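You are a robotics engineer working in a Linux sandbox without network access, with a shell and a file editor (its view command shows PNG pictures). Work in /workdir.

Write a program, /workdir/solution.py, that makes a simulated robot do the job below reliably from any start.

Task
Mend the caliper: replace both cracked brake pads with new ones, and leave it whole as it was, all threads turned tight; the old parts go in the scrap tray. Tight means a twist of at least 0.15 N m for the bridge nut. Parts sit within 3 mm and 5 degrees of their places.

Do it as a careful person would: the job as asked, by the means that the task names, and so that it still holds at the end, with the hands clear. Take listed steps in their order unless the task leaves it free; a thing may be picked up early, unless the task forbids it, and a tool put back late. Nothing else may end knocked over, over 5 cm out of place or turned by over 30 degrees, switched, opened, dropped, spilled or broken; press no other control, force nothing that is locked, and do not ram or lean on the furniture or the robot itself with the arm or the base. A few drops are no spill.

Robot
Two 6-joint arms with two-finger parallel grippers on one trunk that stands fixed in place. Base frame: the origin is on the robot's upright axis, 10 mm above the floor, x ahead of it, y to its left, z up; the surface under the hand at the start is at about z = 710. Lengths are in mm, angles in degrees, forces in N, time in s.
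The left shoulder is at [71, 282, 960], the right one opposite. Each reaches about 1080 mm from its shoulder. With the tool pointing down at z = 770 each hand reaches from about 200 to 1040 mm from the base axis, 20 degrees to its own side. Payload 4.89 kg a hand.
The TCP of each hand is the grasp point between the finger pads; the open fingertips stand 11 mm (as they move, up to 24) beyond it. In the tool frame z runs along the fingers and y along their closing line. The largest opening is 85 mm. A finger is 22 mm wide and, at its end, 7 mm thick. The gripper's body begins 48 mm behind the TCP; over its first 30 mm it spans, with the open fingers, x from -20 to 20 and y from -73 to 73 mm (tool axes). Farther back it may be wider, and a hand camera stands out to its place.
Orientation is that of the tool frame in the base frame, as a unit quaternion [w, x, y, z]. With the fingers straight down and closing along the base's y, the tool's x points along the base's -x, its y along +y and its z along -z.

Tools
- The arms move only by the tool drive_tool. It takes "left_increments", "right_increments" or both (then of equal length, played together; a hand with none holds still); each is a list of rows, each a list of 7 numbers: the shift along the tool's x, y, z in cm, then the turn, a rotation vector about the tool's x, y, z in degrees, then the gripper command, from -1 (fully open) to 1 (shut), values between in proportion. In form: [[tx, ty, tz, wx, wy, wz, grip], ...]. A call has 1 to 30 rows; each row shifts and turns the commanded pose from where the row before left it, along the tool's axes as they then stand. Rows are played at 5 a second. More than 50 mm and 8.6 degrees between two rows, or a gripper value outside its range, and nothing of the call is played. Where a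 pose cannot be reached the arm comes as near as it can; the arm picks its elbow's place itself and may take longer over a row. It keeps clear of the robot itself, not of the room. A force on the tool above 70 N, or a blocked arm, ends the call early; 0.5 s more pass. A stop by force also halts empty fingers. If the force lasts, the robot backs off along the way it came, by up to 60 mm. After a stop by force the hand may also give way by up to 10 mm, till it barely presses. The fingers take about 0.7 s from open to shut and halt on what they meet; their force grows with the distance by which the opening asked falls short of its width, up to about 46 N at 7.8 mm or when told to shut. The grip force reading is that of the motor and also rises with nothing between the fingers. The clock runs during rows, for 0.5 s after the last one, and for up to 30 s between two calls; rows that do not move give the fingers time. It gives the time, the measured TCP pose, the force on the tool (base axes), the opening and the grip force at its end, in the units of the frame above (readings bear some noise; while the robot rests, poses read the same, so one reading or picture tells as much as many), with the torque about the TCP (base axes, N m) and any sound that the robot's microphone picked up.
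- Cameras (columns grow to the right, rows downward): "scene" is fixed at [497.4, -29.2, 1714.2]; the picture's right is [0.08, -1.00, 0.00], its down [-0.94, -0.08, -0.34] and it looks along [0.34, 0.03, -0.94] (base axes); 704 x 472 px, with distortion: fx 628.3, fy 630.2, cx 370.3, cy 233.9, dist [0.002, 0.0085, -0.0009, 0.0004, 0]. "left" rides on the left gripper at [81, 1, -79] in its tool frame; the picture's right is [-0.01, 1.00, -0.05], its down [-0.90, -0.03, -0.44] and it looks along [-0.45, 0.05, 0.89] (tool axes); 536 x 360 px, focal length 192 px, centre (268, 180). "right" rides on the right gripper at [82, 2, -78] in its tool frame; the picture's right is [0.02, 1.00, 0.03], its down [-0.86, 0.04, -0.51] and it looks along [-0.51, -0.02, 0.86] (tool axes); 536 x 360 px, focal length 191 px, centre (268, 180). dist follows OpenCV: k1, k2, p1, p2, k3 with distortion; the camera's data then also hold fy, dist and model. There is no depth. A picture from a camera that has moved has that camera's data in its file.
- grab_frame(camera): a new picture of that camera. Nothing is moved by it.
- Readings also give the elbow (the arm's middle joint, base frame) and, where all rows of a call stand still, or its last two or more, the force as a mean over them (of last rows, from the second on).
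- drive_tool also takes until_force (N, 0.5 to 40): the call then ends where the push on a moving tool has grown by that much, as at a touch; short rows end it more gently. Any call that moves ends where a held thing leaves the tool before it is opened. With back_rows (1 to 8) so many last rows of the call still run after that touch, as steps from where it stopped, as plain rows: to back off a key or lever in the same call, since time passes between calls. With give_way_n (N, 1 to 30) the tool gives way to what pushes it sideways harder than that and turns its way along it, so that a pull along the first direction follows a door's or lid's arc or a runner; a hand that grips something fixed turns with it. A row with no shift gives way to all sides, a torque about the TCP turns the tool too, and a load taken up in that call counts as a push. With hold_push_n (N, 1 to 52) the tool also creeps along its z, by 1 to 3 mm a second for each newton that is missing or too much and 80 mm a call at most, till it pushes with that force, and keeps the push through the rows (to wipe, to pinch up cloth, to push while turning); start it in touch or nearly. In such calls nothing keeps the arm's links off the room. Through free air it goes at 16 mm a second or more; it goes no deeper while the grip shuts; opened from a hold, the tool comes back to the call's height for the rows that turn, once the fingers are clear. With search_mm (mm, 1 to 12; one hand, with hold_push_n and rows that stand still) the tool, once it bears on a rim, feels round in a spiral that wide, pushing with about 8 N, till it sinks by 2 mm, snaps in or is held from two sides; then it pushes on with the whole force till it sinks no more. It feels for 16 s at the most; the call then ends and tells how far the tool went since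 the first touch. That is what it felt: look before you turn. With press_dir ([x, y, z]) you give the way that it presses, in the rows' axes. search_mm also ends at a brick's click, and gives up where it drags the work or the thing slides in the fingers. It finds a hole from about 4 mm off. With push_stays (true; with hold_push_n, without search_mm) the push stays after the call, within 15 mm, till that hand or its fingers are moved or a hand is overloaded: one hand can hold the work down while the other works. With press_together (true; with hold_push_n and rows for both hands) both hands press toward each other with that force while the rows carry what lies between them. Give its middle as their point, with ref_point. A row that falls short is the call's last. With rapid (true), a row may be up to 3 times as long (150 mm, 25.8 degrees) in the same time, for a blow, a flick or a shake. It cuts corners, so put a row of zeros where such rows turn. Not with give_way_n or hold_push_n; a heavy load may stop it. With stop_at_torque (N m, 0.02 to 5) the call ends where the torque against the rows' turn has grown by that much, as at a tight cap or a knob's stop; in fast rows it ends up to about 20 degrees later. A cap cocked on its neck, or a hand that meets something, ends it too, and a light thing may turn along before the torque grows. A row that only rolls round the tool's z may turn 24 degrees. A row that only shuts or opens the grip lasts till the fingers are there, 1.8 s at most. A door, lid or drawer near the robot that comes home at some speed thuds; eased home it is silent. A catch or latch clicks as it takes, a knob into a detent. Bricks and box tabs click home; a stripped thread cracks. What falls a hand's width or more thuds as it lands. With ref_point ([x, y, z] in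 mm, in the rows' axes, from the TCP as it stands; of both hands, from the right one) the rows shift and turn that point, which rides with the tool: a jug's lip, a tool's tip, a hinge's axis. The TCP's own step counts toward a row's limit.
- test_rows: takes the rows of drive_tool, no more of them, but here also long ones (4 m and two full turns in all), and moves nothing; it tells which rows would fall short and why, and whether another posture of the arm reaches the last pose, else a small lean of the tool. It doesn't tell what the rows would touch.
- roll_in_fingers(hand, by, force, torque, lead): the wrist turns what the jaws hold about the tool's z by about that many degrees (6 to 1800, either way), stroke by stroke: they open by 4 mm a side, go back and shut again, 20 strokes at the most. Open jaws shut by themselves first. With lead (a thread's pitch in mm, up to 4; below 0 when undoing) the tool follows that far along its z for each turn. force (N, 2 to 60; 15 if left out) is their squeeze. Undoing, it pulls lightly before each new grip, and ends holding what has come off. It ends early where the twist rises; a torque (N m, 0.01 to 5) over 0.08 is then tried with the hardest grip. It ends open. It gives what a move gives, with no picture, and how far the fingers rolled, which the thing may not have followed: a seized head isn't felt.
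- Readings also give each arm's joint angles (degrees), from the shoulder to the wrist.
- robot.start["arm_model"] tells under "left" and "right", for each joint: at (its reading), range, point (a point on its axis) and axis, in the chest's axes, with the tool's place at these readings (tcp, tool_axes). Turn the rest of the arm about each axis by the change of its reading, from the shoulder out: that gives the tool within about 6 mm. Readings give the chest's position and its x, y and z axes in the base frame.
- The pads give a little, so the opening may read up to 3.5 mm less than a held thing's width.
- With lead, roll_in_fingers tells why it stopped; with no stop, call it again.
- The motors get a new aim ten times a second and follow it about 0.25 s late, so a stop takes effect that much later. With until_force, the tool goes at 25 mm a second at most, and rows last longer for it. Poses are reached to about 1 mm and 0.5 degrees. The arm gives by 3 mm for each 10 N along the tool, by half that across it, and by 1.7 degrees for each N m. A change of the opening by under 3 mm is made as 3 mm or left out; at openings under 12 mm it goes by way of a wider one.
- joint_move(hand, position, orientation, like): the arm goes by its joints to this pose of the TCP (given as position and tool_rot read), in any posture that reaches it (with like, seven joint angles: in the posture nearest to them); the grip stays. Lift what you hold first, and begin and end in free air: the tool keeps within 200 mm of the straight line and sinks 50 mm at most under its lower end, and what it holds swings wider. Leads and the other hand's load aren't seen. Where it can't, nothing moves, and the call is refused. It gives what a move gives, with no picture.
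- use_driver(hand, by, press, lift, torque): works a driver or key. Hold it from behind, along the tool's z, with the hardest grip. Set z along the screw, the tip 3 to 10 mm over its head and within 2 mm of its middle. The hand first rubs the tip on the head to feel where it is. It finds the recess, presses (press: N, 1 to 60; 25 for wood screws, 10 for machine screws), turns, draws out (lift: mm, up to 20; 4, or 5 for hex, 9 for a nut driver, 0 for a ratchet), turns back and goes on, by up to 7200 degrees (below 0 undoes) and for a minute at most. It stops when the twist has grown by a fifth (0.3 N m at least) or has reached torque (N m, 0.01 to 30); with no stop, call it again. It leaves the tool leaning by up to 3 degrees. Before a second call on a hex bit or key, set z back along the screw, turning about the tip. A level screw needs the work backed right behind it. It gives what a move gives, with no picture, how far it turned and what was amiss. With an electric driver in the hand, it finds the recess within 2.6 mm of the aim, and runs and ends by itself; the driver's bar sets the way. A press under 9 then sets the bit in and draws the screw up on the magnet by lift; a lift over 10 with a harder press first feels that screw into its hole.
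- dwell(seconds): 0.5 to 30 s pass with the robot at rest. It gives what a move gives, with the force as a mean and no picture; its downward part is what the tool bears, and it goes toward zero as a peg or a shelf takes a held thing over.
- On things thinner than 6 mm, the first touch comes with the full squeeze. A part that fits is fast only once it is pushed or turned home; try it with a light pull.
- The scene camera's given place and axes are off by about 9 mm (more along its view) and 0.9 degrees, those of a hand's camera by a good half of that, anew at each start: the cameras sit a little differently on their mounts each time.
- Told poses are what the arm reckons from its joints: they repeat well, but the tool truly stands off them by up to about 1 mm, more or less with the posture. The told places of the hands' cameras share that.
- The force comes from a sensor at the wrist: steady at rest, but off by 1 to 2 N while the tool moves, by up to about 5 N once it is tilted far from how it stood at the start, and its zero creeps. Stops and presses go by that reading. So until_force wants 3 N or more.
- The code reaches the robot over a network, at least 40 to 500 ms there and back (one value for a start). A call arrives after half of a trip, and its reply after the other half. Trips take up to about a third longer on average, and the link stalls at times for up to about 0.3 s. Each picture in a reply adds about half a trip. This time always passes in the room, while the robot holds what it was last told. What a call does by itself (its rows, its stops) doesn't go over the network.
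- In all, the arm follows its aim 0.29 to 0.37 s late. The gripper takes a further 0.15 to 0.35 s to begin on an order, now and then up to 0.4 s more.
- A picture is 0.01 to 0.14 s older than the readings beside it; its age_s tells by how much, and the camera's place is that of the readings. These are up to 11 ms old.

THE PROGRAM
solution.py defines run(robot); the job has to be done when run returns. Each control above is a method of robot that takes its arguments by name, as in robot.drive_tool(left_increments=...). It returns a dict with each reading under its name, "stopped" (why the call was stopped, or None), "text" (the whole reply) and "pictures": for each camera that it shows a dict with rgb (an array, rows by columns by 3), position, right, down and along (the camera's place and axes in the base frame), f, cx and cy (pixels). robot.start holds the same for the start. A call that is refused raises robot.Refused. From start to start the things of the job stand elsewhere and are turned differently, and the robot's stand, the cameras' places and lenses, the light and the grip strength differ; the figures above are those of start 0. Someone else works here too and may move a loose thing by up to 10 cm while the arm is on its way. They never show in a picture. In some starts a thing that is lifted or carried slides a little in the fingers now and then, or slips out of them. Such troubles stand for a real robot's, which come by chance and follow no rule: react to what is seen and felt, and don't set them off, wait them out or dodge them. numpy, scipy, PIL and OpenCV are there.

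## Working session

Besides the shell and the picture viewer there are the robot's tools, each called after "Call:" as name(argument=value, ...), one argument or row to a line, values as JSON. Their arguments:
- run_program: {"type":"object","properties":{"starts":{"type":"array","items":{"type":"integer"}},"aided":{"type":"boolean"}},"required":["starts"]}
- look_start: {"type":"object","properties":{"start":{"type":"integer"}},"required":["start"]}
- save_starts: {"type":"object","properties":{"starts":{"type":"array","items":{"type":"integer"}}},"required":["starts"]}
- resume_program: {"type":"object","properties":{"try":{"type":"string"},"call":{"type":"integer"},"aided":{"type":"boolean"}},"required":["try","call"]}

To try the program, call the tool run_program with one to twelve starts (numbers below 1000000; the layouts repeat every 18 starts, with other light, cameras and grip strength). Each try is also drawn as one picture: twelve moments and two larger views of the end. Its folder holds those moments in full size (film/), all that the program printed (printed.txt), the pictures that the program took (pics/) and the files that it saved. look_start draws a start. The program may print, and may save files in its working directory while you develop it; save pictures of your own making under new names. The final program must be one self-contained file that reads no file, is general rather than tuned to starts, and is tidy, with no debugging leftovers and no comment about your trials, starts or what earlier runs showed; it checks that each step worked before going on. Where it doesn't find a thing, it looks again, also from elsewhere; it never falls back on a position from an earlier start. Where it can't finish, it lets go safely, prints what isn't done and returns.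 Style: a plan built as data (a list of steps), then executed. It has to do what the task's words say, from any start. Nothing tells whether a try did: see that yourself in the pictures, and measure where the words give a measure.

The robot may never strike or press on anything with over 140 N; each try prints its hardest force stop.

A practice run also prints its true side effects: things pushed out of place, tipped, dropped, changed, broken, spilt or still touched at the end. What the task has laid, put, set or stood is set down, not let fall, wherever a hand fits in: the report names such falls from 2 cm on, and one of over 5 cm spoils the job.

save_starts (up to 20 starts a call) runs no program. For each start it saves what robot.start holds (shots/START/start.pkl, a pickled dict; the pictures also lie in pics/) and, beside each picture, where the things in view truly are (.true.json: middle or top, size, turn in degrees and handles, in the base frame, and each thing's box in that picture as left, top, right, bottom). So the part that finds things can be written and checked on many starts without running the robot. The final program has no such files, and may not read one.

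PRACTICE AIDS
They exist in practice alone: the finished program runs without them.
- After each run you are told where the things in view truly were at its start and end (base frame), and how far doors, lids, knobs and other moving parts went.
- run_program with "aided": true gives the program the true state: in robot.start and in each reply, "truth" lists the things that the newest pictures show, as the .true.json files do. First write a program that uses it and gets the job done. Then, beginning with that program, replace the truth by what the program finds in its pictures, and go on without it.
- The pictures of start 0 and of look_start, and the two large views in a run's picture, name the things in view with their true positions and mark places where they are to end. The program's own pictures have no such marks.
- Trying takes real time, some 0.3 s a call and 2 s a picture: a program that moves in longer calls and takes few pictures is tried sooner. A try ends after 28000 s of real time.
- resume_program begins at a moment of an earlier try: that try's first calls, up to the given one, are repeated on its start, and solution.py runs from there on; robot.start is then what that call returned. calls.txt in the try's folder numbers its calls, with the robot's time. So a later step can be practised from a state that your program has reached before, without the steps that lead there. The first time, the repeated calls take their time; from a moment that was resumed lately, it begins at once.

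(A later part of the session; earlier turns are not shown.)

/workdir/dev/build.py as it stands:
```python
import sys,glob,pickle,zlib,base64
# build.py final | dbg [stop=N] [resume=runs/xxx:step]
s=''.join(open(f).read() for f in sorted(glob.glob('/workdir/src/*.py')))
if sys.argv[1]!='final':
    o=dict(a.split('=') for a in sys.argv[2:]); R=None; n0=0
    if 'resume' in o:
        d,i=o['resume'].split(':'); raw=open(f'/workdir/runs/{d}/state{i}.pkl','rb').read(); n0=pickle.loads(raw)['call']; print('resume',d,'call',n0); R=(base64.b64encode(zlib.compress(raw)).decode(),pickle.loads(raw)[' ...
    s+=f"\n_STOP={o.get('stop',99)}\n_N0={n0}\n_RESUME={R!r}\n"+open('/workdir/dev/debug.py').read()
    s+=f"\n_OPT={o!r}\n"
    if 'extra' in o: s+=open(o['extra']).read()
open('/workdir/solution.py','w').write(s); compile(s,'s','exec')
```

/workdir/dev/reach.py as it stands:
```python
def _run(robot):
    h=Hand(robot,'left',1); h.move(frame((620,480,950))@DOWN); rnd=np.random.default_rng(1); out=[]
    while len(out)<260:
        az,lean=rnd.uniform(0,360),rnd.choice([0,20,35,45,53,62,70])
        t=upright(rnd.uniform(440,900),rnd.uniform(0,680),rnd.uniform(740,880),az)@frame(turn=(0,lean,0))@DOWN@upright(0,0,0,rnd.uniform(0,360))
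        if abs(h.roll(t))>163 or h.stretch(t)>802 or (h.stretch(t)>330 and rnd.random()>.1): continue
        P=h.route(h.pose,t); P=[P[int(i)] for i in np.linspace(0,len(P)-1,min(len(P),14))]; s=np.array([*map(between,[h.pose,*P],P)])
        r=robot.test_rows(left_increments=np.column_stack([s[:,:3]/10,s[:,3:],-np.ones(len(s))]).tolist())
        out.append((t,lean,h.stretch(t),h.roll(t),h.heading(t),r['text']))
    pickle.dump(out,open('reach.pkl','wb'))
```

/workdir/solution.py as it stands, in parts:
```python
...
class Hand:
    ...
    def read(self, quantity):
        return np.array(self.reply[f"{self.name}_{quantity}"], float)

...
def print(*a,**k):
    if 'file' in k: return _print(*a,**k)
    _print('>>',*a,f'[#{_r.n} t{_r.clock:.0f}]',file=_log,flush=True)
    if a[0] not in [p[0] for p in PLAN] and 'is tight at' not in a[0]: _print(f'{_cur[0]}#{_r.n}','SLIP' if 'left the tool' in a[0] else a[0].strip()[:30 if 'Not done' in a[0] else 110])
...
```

```bash
cd /workdir && sed -n 421,700p src/60_job.py; cat src/70_plan.py; cat dev/debug.py
```

```text
        if goal is None:
            raise Trouble(f"no place for the {part.name} is within reach")
        return goal

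    def access(self, part, pose):
        """How awkward it is to come aslant from the top of a part that lies on its side at this pose."""
        slant = frame(part.body.at(pose).middle + 25 * (UP + pose[:3, 2]), 45 * np.cross(UP, pose[:3, 2]))
        tools = [slant @ upright(0, 0, 0, yaw_of(pose) + 90 * s) @ DOWN for s in SIGNS]
        grasps = [Grasp(inverse(pose) @ tool, Hand.FULL_OPENING, Hand.FULL_OPENING) for tool in tools]
        return min(self.effort(hand, part, pose, grasp) for hand in self.hands for grasp in grasps)

    def parking_goals(self, part, suits):
        """Poses, with their costs, in which to put a part down at a place that suits it.

        A part that cannot be held upright is rolled over as little as may be. If it will not
        right itself from there, it is to lie so that the next grip can stand it up.
        """
        bench, goals = self.bench, []
        places = itertools.islice((place for place in bench.parking_places(part) if suits(place[1])),
                                  15 if part.kind.shape is NUT else 60)
        rolls = self.ROLLS if tilt_of(part.body.pose) > Bench.UPRIGHT else (0,)
        for (cost, place), turn, sign in itertools.product(places, symmetries(min(180, part.kind.symmetry)), SIGNS):
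            poses = {roll: part.body.at(place @ turn @ frame(turn=(sign * roll, 0, 0))).resting_on(bench.height).pose
                     for roll in rolls if roll or sign > 0}
            lying = 300 + 2 * min(self.access(part, poses[90]), 200) if 90 in poses else 0
            goals += [(cost + (1.7 * roll if roll <= part.kind.rights_from else lying + 2 * abs(roll - 90)), pose)
                      for roll, pose in poses.items()]
        return sorted(goals, key=cost_of)

    def park(self, part, suits=lambda pose: True):
        self.set_down(part, self.pick_up(part, self.parking_goals(part, suits), anyhow=True))
        self.release(part)

    def fetch(self, part, goals, anyhow=False):
        """Picks the part up, by way of the bench if it has to change hands or to be stood up first."""
        for _ in range(4):
            if (self.best_goal(self.hand, part, self.grasp, goals)[0] < np.inf if self.holding()
                    else self.best_grip(part, part.body.pose, goals, anyhow)):
                return self.pick_up(part, goals, anyhow)
            self.park(part, lambda pose: self.best_grip(part, pose, goals))
        raise Trouble(f"the {part.name} cannot be gripped as it has to be")

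    # Threads

    def regrip(self, nut, direction):
        """Opens, winds the wrist to the start of a stroke in that direction and shuts on the flats again."""
        hand = self.hand
        self.let_go()
        back = -direction * 60 * ((hand.MAX_ROLL + direction * hand.roll(hand.pose)) // 60)
        floor = self.bench.seat(nut)[2, 3]
        hand.pose = raised(hand.pose, hand.read("position")[2] - hand.pose[2, 3])
        rise = max(nut.body.pose[2, 3] + 2, floor + 5.2) + tip_reach(self.grasp.width) - hand.pose[2, 3]
        count = int(abs(back) // 24) + 1
        hand.drive([(0, 0, -rise, 0, 0, 0)] + [(0, 0, 0, 0, 0, -back / count)] * count + [STILL] * 2)
        unloaded = hand.read("ft_force")[2], hand.read("moment")[2]
        if abs(hand.grip(0) - self.grasp.width) > 2.5:
            raise Trouble(f"the fingers have lost the {nut.name}")
        nut.body = nut.body.at(nut.body.pose @ upright(0, 0, 0, back))
        self.held = nut
        self.grasp = self.first_grasp = replace(self.grasp, tool=inverse(nut.body.pose) @ hand.pose)
        return unloaded

    def turn(self, nut, angle, pace=23.5, push=0, **options):
        """Turns the held nut (anticlockwise from above is positive), following its thread."""
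        hand, count = self.hand, int(abs(angle) // pace) + 1
        step = np.array([0, 0, PITCH * nut.body.size[2] / 360, 0, 0, 1]) * -angle / count
        start = hand.pose
        finished = hand.drive([step + (0, 0, push, 0, 0, 0)] + [step] * (count - 1), **options)
        hand.pose = nudged(start, step * count * (hand.roll(hand.pose) - hand.roll(start)) / angle)
        self.check_hold(nut)
        return finished

    def unscrew(self, nut):
        hand = self.hand
        for _ in range(11):
            force, _ = self.regrip(nut, 1)
            self.turn(nut, hand.MAX_ROLL - 1 - hand.roll(hand.pose))
            hand.drive([(0, 0, -self.TUG, 0, 0, 0)] + [STILL] * 3)
            if force - hand.read("ft_force")[2] < 2.5 and self.holding():
                return
            hand.drive([(0, 0, self.TUG, 0, 0, 0)])
        self.let_go()
        raise Trouble(f"the {nut.name} does not come off its thread")

    def snug(self, nut):
        """Turns the nut on in short steps; returns the highest twist that it withstood."""
        hand, peak = self.hand, 0
        _, moment = self.regrip(nut, -1)
        width = hand.read("width")
        for _ in range(8):
            self.turn(nut, -10)
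            peak = max(peak, hand.read("moment")[2] - moment)
            if peak > self.TIGHT_AIM or hand.read("width") > width + 0.9:
                break
        return peak

    # The plan's steps

    def set_aside(self, part):
        if self.holding() or part.support or tilt_of(part.body.pose) > Bench.UPRIGHT:
            self.park(part)

    def lay_down(self, pad):
        """Lowers a pad that stands aslant in the tray, by the finger that is under it."""
        hand, bench, self.held = self.hand, self.bench, None
        for opening in range(15, 86, 10):
            hand.grip(opening)
        hand.move(hand.pose @ frame(-25 * UP))
        foot = np.array([0, -14.2, 2]) * pad.body.size
        flat = pad.body.pose @ frame(foot, (90 - self.TRAY_LEAN, 0, 0)) @ frame(-foot)
        guesses = [pad.body.at(flat @ frame(-slide * UP)) for slide in (9, 0, 18, 27)]
        pad.body = guesses[0]
        view = self.look_at(bench.tray.body.middle, DOWN, 200)
        bench.track(bench.tray, [view])
        if not bench.match(pad, guesses, [view], (8, 1, 8, 1, 8, 1), reaches=Fit.FAR):
            raise Trouble(f"the {pad.name} is not seen in the tray")

    def scrap_places(self, pad):
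        """Poses in a free half of the tray: flat, or at a slant from which the pad can be laid down."""
        bench, tray = self.bench, self.bench.tray.body
        taken = [tray.local(part.body.middle)[0] for part in bench.things.values()
                 if part.support is bench.tray and part is not pad]
        goals = []
        for half, turn in itertools.product([-np.sign(taken[0])] if taken else SIGNS, symmetries(180)):
            pose = tray.pose @ frame((half * 45 * tray.size[0], 0, 0), (0, 0, 90)) @ turn
            for foot, roll in ((45, self.TRAY_LEAN), (37, 90), (-37, -90)):
                body = pad.body.at(pose @ frame((0, foot, 0), (roll, 0, 0)))
                goals.append((0, body.resting_on(tray.pose[2, 3] + TRAY_FLOOR).pose))
        return goals

    def scrap(self, pad):
        bench = self.bench
        if self.holding() or not bench.in_tray(pad):
            self.set_down(pad, self.fetch(pad, self.scrap_places(pad), anyhow=True), bench.tray)
            by_its_faces = abs(self.grasp.tool[1, 1]) > 0.9
            (self.lay_down if by_its_faces else self.release)(pad)
        if not bench.in_tray(pad):
            raise Trouble(f"the {pad.name} is not in the tray")

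    def fit(self, part):
        bench = self.bench
        if self.holding() or not bench.in_seat(part):
            goals = [(0, bench.seat(part))]
            if part.kind.shape is NUT:
                goals = [(0, bench.seat(part, THREAD_LENGTH) @ turn) for turn in symmetries(part.kind.symmetry)]
            shifts = [(0, 0), (0, 0), (1, 0), (-1, 0), (0, 1), (0, -1), (2, 0), (-2, 0)]
            self.set_down(part, self.fetch(part, goals), bench.caliper, shifts)
            self.release(part)
        if not bench.in_seat(part):
            raise Trouble(f"the {part.name} does not sit in its place")

    def tighten(self, nut):
        self.fit(nut)
        self.take(nut, [(0, nut.body.pose)])
        hand, floor = self.hand, self.bench.seat(nut)[2, 3]
        for _ in range(14):
            self.regrip(nut, -1)
            pace = 23.5 if nut.body.pose[2, 3] > floor + 2.8 else 11
            free = self.turn(nut, 1 - hand.MAX_ROLL - hand.roll(hand.pose), pace, push=0.8, stop_at_torque=0.15)
            torque = 0 if free else self.snug(nut)
            if torque > self.TIGHT:
                break
        else:
            self.let_go()
            raise Trouble(f"the {nut.name} does not get tight")
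        self.release(nut)
        if length(self.bench.misfit(nut)[:3]) > 2.5:
            raise Trouble(f"the {nut.name} is not down on the bridge")
        print(f"  the {nut.name} is tight at {torque:.2f} N m")

    def withdraw(self):
        self.use(self.hands[0])
        self.travel(self.hand.rest)

    def recover(self, part=None):
        """Gets the working hand up and clear after a mishap, and sees where the part is now."""
        hand = self.hand
        if self.aim is not None:
            self.mishaps.append(self.aim)
        if not self.holding():
            hand.grip(max(hand.opening, hand.read("width") + 8))
        hand.feel(25 * (UP if self.held else way_out(hand.pose)), 30, 5)
        hand.move(self.aloft(hand, hand.pose, self.held, self.grasp))
        if part and not self.holding():
            self.seek(part)

    def unload(self):
        """Lowers the held part onto whatever is below and lets go of it."""
        self.hand.feel(-250 * UP, 5)
        self.let_go()


# --------------------------------------------------------------------------------------
# The plan
# --------------------------------------------------------------------------------------

RETRIES = 6
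PLAN = [
    ("find the caliper, the new pads and the tray", Job.survey, None),
    ("take off the left nut", Job.set_aside, "left nut"),
    ("take off the right nut", Job.set_aside, "right nut"),
    ("take off the bridge", Job.set_aside, "bridge"),
    ("take off the spring", Job.set_aside, "spring"),
    ("scrap the near cracked pad", Job.scrap, "near old pad"),
    ("scrap the far cracked pad", Job.scrap, "far old pad"),
    ("fit the far new pad", Job.fit, "far new pad"),
    ("fit the near new pad", Job.fit, "near new pad"),
    ("fit the spring", Job.fit, "spring"),
    ("fit the bridge", Job.fit, "bridge"),
    ("put on the left nut", Job.fit, "left nut"),
    ("tighten the left nut", Job.tighten, "left nut"),
    ("put on the right nut", Job.fit, "right nut"),
    ("tighten the right nut", Job.tighten, "right nut"),
    ("take the hands clear", Job.withdraw, None),
]


def attempt(action, *arguments):
    """Runs an action; returns whether it went through."""
    try:
        action(*arguments)
    except Trouble as trouble:
        print(f"  {trouble}")
        return False
    return True


def execute(job, step):
    title, skill, name = step
    parts = [job.bench.things[name]] if name else []
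    print(title)
    return attempt(skill, job, *parts) or any(
        attempt(job.recover, *parts) and attempt(skill, job, *parts) for _ in range(RETRIES))


def run(robot):
    job = Job(robot)
    for number, step in enumerate(PLAN):
        if not execute(job, step):
            if job.holding() and not attempt(job.park, job.held) and job.holding():
                attempt(job.unload)
            attempt(job.recover)
            attempt(job.withdraw)
            print("Not done: " + "; ".join(title for title, _, _ in PLAN[number:-1]))
            return
    print("The caliper is mended.")


# ---- development wrapper (not part of the final program) ----
import pickle, time, sys, traceback
np.set_printoptions(suppress=True, precision=2, linewidth=220)
class _R:
    def __init__(s, r): s.r=r; s.start=r.start; s.Refused=r.Refused; s.n=_N0; s.truth=None; s.clock=r.start.get('clock',0)
    def drive_tool(s, **k):
        s.n+=1; r=s.r.drive_tool(**k); h='left' if 'left_increments' in k else 'right'; rows=np.array(k[h+'_increments']); s.clock=r['clock']
        _L(f"  #{s.n} t{r['clock']:.0f} {h[0]} n{len(rows)} d{(rows[:,:3].sum(0)*10).round(1)} wz{rows[:,5].sum():.0f} g{(1-rows[-1,6])*42.5:.0f}", {a:b for a,b in k.items() if 'incr' not in a} or '', 'p',r[h+'_position'],'F',r[h+'_ft_force'],'Mz',r[h+'_moment'][2],'w',r[h+'_width'],r[h+'_finger_force'], (r['stopped'] or '')[:130], *[l for l in r['text'].split('\n') if not l.startswith(('left','right','chest','clock','stopped'))])
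        return r
    def grab_frame(s, **k):
        s.n+=1; r=s.r.grab_frame(**k); s.truth=r.get('truth'); s.pic=s.n; return r
    def __getattr__(s, a):
        def f(**k): s.n+=1; r=getattr(s.r,a)(**k); _L('  #',s.n,a,r.get('stopped')); return r
        return f
_log=open('log.txt','w')
def _L(*a): print(*a,file=_log,flush=True)
_TN={'nut':'bridge nut','bridge':'caliper bridge','spring':'pad spring','old pad':'cracked brake pad','new pad':'new brake pad','caliper':'brake caliper','tray':'scrap tray','rack':'pad rack'}
def _err(th):
    if not _r.truth or th.body is None: return ''
    n=[v for k,v in _TN.items() if th.name.endswith(k)][0]; T=[t for t in _r.truth if t['name']==n and 'centre' in t]
    if not T: return 'unseen'
    t=min(T,key=lambda t:length(th.body.middle-t['centre'])); e=th.body.middle-t['centre']
    return f"err {e.round(1)} yaw {wrapped(yaw_of(th.body.pose)-t['yaw']-30*('nut' in n),th.kind.symmetry):.1f} tilt {tilt_of(th.body.pose):.1f}/{t['tilt']}"+(' BAD' if length(e)>4 else '')
_scores=[]; _fi=Fit.__init__
def _fit(s,*a,**k): _fi(s,*a,**k); _scores.append(round(float(s.score),2))
Fit.__init__=_fit
_m=Bench.match; _k=[0]
def _B(b): return None if b is None else ([n for n in ('CALIPER','NUT','BRIDGE','SPRING','PAD','RACK','TRAY') if globals()[n] is b.shape][0],b.pose,b.size)
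def _match(s,th,guesses,views,freedom,**k):
    guesses=list(guesses); _scores.clear(); _k[0]+=1; t=time.process_time()
    rec=dict(name=th.name,spot=sys._getframe(1).f_locals.get('spot'),guesses=[_B(g) for g in guesses],views=[v.id for v in views],freedom=freedom,k=k,things={n:_B(x.body) for n,x in s.things.items()},truth=_r.truth)
    ok=_m(s,th,guesses,views,freedom,**k); rec.update(ok=ok,result=_B(th.body),caller=sys._getframe(1).f_code.co_name); pickle.dump(rec,open(f'm{_k[0]}.pkl','wb'))
    _L(f"  m{_k[0]} {rec['caller'].replace('<genexpr>','')} {th.name} v{rec['views']} {'ok' if ok else 'NO'} {_scores[:16]}",between(guesses[0].pose,th.body.pose).round(1) if ok else '',_err(th),f'{time.process_time()-t:.1f}s'); return ok
Bench.match=_match
_h=Bench.hunt; _d=Bench.doubt; _ds=[]
def _doubt(s,p,f,*a): x=_d(s,p,f,*a); _ds.append((round(float(x),2),round(float(f.score),2))); return x
def _hunt(s,th,views,spot):
    _ds.clear(); _k[0]+=1; t=time.process_time(); g=th.body
    rec=dict(name=th.name,spot=spot,guesses=[_B(g)],views=[v.id for v in views],things={n:_B(x.body) for n,x in s.things.items()},truth=_r.truth)
    ok=_h(s,th,views,spot); rec.update(ok=ok,result=_B(th.body),caller='hunt'); pickle.dump(rec,open(f'm{_k[0]}.pkl','wb'))
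    _L(f"  m{_k[0]} hunt {th.name} v{rec['views']} {'ok' if ok else 'NO'} {list(min(_ds))}",between(g.pose,th.body.pose).round(1),_err(th),th.support and th.support.name,f'{time.process_time()-t:.1f}s'); return ok
Bench.hunt=_hunt; Bench.doubt=_doubt
_vo=Hand.view_of; _ids={}; _pi=Hand.picture
def _pic(s): p=_pi(s); p['id']=_r.n; return p
def _view(s,p):
    v=_vo(s,p); v.id=p['id']; pickle.dump(dict(picture={k:p[k] for k in('rgb','f','cx','cy')},pose=v.pose,tool=v.screens[0].pose,w=float(s.read('width')),palette=v.palette),open(f'v{v.id}.pkl','wb')); return v
Hand.view_of=_view; Hand.picture=_pic
_cal=Job.calibrate
def _c(s,*a):
    _scores.clear()
    try: return _cal(s,*a)
    finally: _L('  cal',s.hand.name,_scores,twist(s.hand.mount_error),s.bench.caliper.body.size[0],_err(s.bench.caliper))
Job.calibrate=_c
_pfs=Job.part_from_spring
def _p(s,b):
    _scores.clear()
    try: return _pfs(s,b)
    finally: _L('  cling',_scores)
Job.part_from_spring=_p
def _state(job):
    b=job.bench
    return dict(hands=[{k:v for k,v in h.__dict__.items() if k not in('robot','last_picture')} for h in job.hands],hand=job.hands.index(job.hand),job={k:v for k,v in job.__dict__.items() if k not in('hands','hand','bench','held','grasp','first_grasp')},
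      bench={k:v for k,v in b.__dict__.items() if k not in('things','caliper','rack','tray','holders')},things={n:(_B(t.body),t.support and t.support.name) for n,t in b.things.items()})
def _restore(job,S):
    for h,d in zip(job.hands,S['hands']): h.__dict__.update(d)
    job.hand=job.hands[S['hand']]; job.__dict__.update(S['job']); job.bench.__dict__.update(S['bench'])
    for n,(b,sup) in S['things'].items(): t=job.bench.things[n]; t.body=b and Body(globals()[b[0]],b[1],b[2]); t.support=sup and job.bench.things[sup]
_ex=execute; _print=print
def print(*a,**k):
    if 'file' in k: return _print(*a,**k)
    _print('>>',*a,f'[#{_r.n} t{_r.clock:.0f}]',file=_log,flush=True)
    if a[0] not in [p[0] for p in PLAN] and 'is tight at' not in a[0]: _print(f'{_cur[0]}#{_r.n}','SLIP' if 'left the tool' in a[0] else a[0].strip()[:30 if 'Not done' in a[0] else 110])
_cur=[0]
_rec=Job.recover
def _recover(job,*a):
    if not job.holding(): pickle.dump(dict(_state(job),call=_r.n,step=_cur[0]),open(f'stateR{_r.n}.pkl','wb'))
    return _rec(job,*a)
Job.recover=_recover
_bg=Job.best_grip
def _best_grip(job,part,pose,goals,*a):
    r=_bg(job,part,pose,goals,*a)
    if sys._getframe(1).f_code.co_name=='take' and r and (r[1].cost or tilt_of(pose@r[1].tool@DOWN)>1 or tilt_of(pose)>1): _L(f"  grip {r[0].name} w{r[1].width:.0f} c{r[1].cost:.0f} lean {tilt_of(pose@r[1].tool@DOWN):.0f} effort {job.effort(r[0],part,pose,r[1]):.0f} roll {tilt_of(pose):.0f}->{tilt_of(job.best_goal(r[0],part,r[1],goals)[1]):.0f}")
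    return r
Job.best_grip=_best_grip
def execute(job,step):
    i=_cur[0]=PLAN.index(step)
    if _RESUME:
        if i<_RESUME[1]: return True
        if i==_RESUME[1] and not _ids: 
            _ids[0]=1; S=pickle.loads(__import__('zlib').decompress(__import__('base64').b64decode(_RESUME[0]))); _restore(job,S)
            if 'step' in S: attempt(job.recover,job.bench.things[step[2]])
    if i>=_STOP: return True
    pickle.dump(dict(_state(job),call=_r.n),open(f'state{i}.pkl','wb'))
    return _ex(job,step)
_run=run
def run(robot):
    global _r
    _r=_R(robot)
    try: _run(_r)
    except Exception: _L(traceback.format_exc()); _print(traceback.format_exc()[-120:])
```

```bash
cd /workdir && python dev/build.py dbg extra=dev/drop.py p=0.2 from=1 && awk 'length>120{print FILENAME": "FNR}' src/*.py; python -m pyflakes --version 2>&1 | head -1
```

```text
python3.13: No module named pyflakes
```

Call:
run_program(
  starts=[114,116,121],
  aided=true,
)

```text
start 114: the program ran to its end; ended at 1073 s after 479 calls; force stops 0; side effects: none; picture: runs/039_start114/film.png
truly, at the start (base frame, mm): new brake pad middle [551.0, 383.0, 763.0], turned -110.0 degrees; new brake pad middle [587.0, 484.0, 763.0], turned -110.0 degrees; pad spring middle [671.0, 197.0, 795.0], turned -71.0 degrees; caliper bridge middle [671.0, 197.0, 804.0], turned -71.0 degrees; bridge nut middle [650.0, 259.0, 807.0], turned -71.0 degrees; bridge nut middle [691.0, 135.0, 807.0], turned -71.0 degrees; cracked brake pad middle [689.0, 203.0, 775.0], turned -71.0 degrees; cracked brake pad middle [652.0, 191.0, 775.0], turned 109.0 degrees; scrap tray top [666.0, -142.0, 726.0], turned -80.0 degrees; scrap tray middle [666.0, -142.0, 740.0], turned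 -80.0 degrees; pad rack middle [569.0, 433.0, 733.0], turned -110.0 degrees; socket wrench middle [811.0, -64.0, 783.0], turned -111.0 degrees; brake caliper middle [671.0, 197.0, 769.0], turned -71.0 degrees; wrench stand middle [811.0, -64.0, 734.0], turned -111.0 degrees
truly, at the end (base frame, mm): new brake pad middle [690.0, 202.0, 775.0], turned -71.0 degrees; new brake pad middle [652.0, 190.0, 775.0], turned 109.0 degrees; pad spring middle [671.0, 197.0, 795.0], turned -71.0 degrees; caliper bridge middle [671.0, 196.0, 804.0], turned -71.0 degrees; bridge nut middle [691.0, 135.0, 807.0], turned -16.0 degrees; cracked brake pad middle [677.0, -196.0, 734.0], turned -170.0 degrees; cracked brake pad middle [662.0, -115.0, 734.0], turned -170.0 degrees; scrap tray top [665.0, -139.0, 726.0], turned -80.0 degrees; pad rack middle [569.0, 433.0, 733.0], turned -110.0 degrees
2#148 DROP right nut 24/28
9#301 DROP spring 5/16
15#479 The caliper is mended.

start 116: the program ran to its end; ended at 1314 s after 576 calls; force stops 0; side effects: none; picture: runs/039_start116/film.png
truly, at the start (base frame, mm): new brake pad middle [600.0, 275.0, 756.0], turned -81.0 degrees; new brake pad middle [583.0, 384.0, 756.0], turned -81.0 degrees; pad spring middle [689.0, 38.0, 789.0], turned -111.0 degrees; caliper bridge middle [689.0, 38.0, 798.0], turned -111.0 degrees; bridge nut middle [712.0, 101.0, 802.0], turned -111.0 degrees; bridge nut middle [665.0, -25.0, 802.0], turned -111.0 degrees; cracked brake pad middle [707.0, 31.0, 768.0], turned -111.0 degrees; cracked brake pad middle [670.0, 45.0, 768.0], turned 69.0 degrees; scrap tray top [638.0, -267.0, 718.0], turned -75.0 degrees; pad rack middle [592.0, 330.0, 726.0], turned -81.0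 degrees; scrap tray middle [638.0, -267.0, 731.0], turned -75.0 degrees; socket wrench middle [839.0, -43.0, 777.0], turned -72.0 degrees; brake caliper middle [689.0, 38.0, 762.0], turned -111.0 degrees
truly, at the end (base frame, mm): new brake pad middle [670.0, 46.0, 768.0], turned 70.0 degrees; new brake pad middle [708.0, 32.0, 768.0], turned -111.0 degrees; pad spring middle [689.0, 39.0, 789.0], turned -111.0 degrees; caliper bridge middle [689.0, 38.0, 798.0], turned -111.0 degrees; bridge nut middle [713.0, 101.0, 802.0], turned -134.0 degrees; bridge nut middle [665.0, -24.0, 802.0], turned 162.0 degrees; cracked brake pad middle [629.0, -237.0, 726.0], turned -165.0 degrees; cracked brake pad middle [654.0, -323.0, 726.0], turned -165.0 degrees; scrap tray top [638.0, -267.0, 718.0], turned -75.0 degrees; pad rack middle [592.0, 330.0, 726.0], turned -81.0 degrees; scrap tray middle [638.0, -267.0, 731.0], turned -75.0 degrees
3#178 DROP bridge 1/27
5#235 DROP near old pad 2/26
9#342 DROP spring 12/22
9#361 SLIP
11#430 DROP left nut 0/14
15#576 The caliper is mended.

start 121: the program ran to its end; ended at 1130 s after 499 calls; force stops 0; side effects: none; picture: runs/039_start121/film.png
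truly, at the start (base frame, mm): new brake pad middle [643.0, 454.0, 755.0], turned 119.0 degrees; new brake pad middle [588.0, 552.0, 755.0], turned 119.0 degrees; pad spring middle [714.0, 147.0, 788.0], turned -81.0 degrees; caliper bridge middle [714.0, 147.0, 798.0], turned -81.0 degrees; bridge nut middle [703.0, 214.0, 801.0], turned -81.0 degrees; bridge nut middle [725.0, 79.0, 801.0], turned -81.0 degrees; cracked brake pad middle [734.0, 150.0, 767.0], turned -81.0 degrees; cracked brake pad middle [694.0, 143.0, 767.0], turned 99.0 degrees; scrap tray top [710.0, -171.0, 716.0], turned -79.0 degrees; pad rack middle [615.0, 502.0, 724.0], turned -61.0 degrees; scrap tray middle [710.0, -171.0, 731.0], turned -79.0 degrees; brake caliper middle [714.0, 147.0, 761.0], turned -81.0 degrees
truly, at the end (base frame, mm): new brake pad middle [695.0, 144.0, 767.0], turned 99.0 degrees; new brake pad middle [735.0, 151.0, 767.0], turned -80.0 degrees; pad spring middle [714.0, 147.0, 788.0], turned -81.0 degrees; caliper bridge middle [715.0, 147.0, 798.0], turned -81.0 degrees; bridge nut middle [703.0, 214.0, 801.0], turned 58.0 degrees; bridge nut middle [726.0, 79.0, 801.0], turned 180.0 degrees; cracked brake pad middle [720.0, -220.0, 725.0], turned -167.0 degrees; cracked brake pad middle [705.0, -132.0, 725.0], turned -169.0 degrees; scrap tray top [710.0, -167.0, 716.0], turned -79.0 degrees; pad rack middle [615.0, 502.0, 724.0], turned -61.0 degrees
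3#161 DROP bridge 7/17
5#220 DROP near old pad 3/23
6#265 DROP far old pad 4/29
10#363 DROP bridge 0/17
15#499 The caliper is mended.
```

```bash
cd /workdir && ls runs | tail -4 && rm -rf dev/src_039 && cp -r src dev/src_039 && python dev/build.py final && wc solution.py && python - <<'E'
import ast,re,collections
s=open('solution.py').read(); t=ast.parse(s)
names=collections.Counter(re.findall(r'[A-Za-z_]\w*',s))
d=set()
for n in ast.walk(t):
    if isinstance(n,(ast.FunctionDef,ast.ClassDef)): d.add(n.name)
    elif isinstance(n,ast.Name) and isinstance(n.ctx,ast.Store): d.add(n.id)
    elif isinstance(n,ast.Attribute) and isinstance(n.ctx,ast.Store): d.add(n.attr)
    elif isinstance(n,ast.arg): d.add(n.arg)
    elif isinstance(n,ast.alias): d.add(n.asname or n.name)
print('once:',[x for x in d if names[x]<2])
for f in ast.walk(t):
    if isinstance(f,ast.FunctionDef):
        st={n.id for n in ast.walk(f) if isinstance(n,ast.Name) and isinstance(n.ctx,ast.Store)}|{a.arg for a in f.args.args}
        ld={n.id for n in ast.walk(f) if isinstance(n,ast.Name) and isinstance(n.ctx,ast.Load)}
        u=st-ld-{'_','self'}
        if u: print(f.name,u)
E
```

```text
038_start0
039_start114
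039_start116
039_start121
 1779 10340 89099 solution.py
once: ['run']
```

View /workdir/runs/039_start114/film.png

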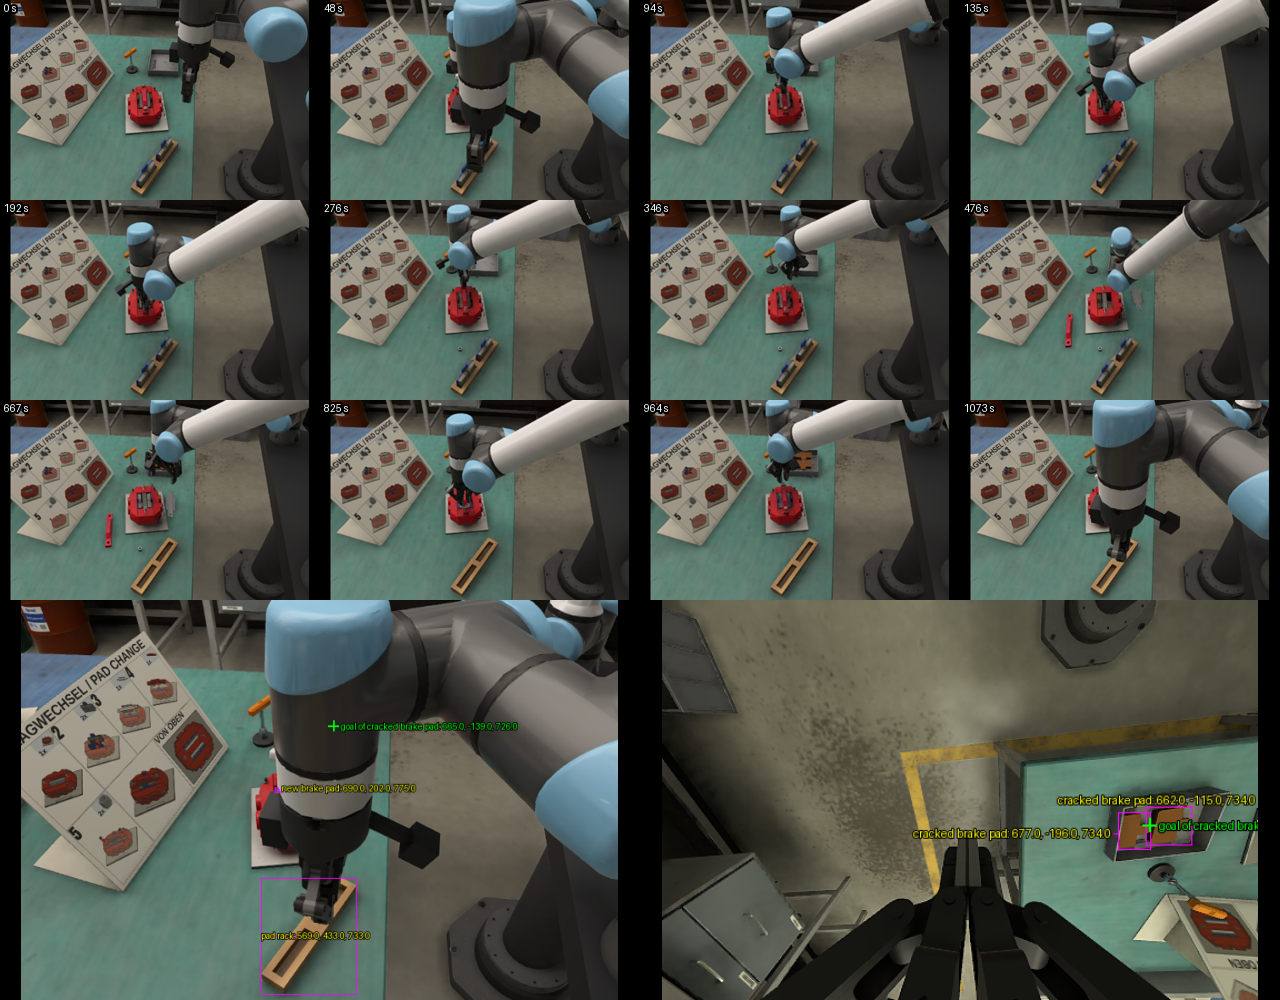

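```bash
cd /workdir && grep -E "is tight|track (left|right) nut" runs/039_start114/log.txt | tail -9 | cut -c1-170; echo
```

```text
  m85 track left nut v[419] ok [0.96] [-0.1  0.1  0.  -0.  -0.   3.1] err [ 0.5 -0.6 -0. ] yaw 0.9 tilt 0.0/0 0.0s
>>   the left nut is tight at 0.44 N m [#419 t926]
  m86 track right nut v[421] ok [0.99] [ 0.2 -0.2 -0.   0.   0.   3.2] err [-0.3 -0.1  0.6] yaw 0.0 tilt 0.0/0 0.0s
  m87 track right nut v[421, 423] ok [0.97] [-0.1 -0.  -0.2  0.   0.   0.2] err [-0.4 -0.2  0.4] yaw 0.3 tilt 0.0/0 0.0s
  m92 track right nut v[435] ok [0.92] [ 0.  -0.2  0.2  0.  -0.   1.5] err [-0.1 -1.   0.1] yaw 2.1 tilt 0.0/0 0.0s
  m94 track right nut v[437] ok [0.94] [ 0.1 -0.4  0.  -0.   0.  -0.4] err [ 0.2 -1.1  0.4] yaw 1.7 tilt 0.0/0 0.0s
  m95 track right nut v[437, 439] ok [0.93] [ 0.  -0.1 -0.6 -0.   0.  -0.2] err [ 0.2 -1.1 -0.1] yaw 1.5 tilt 0.0/0 0.0s
  m97 track right nut v[478] ok [0.93] [ 0.4 -0.2  0.3 -0.  -0.   3.5] err [ 0.3 -0.5 -0.2] yaw 0.9 tilt 0.0/0 0.0s
>>   the right nut is tight at 0.37 N m [#478 t1068]
```

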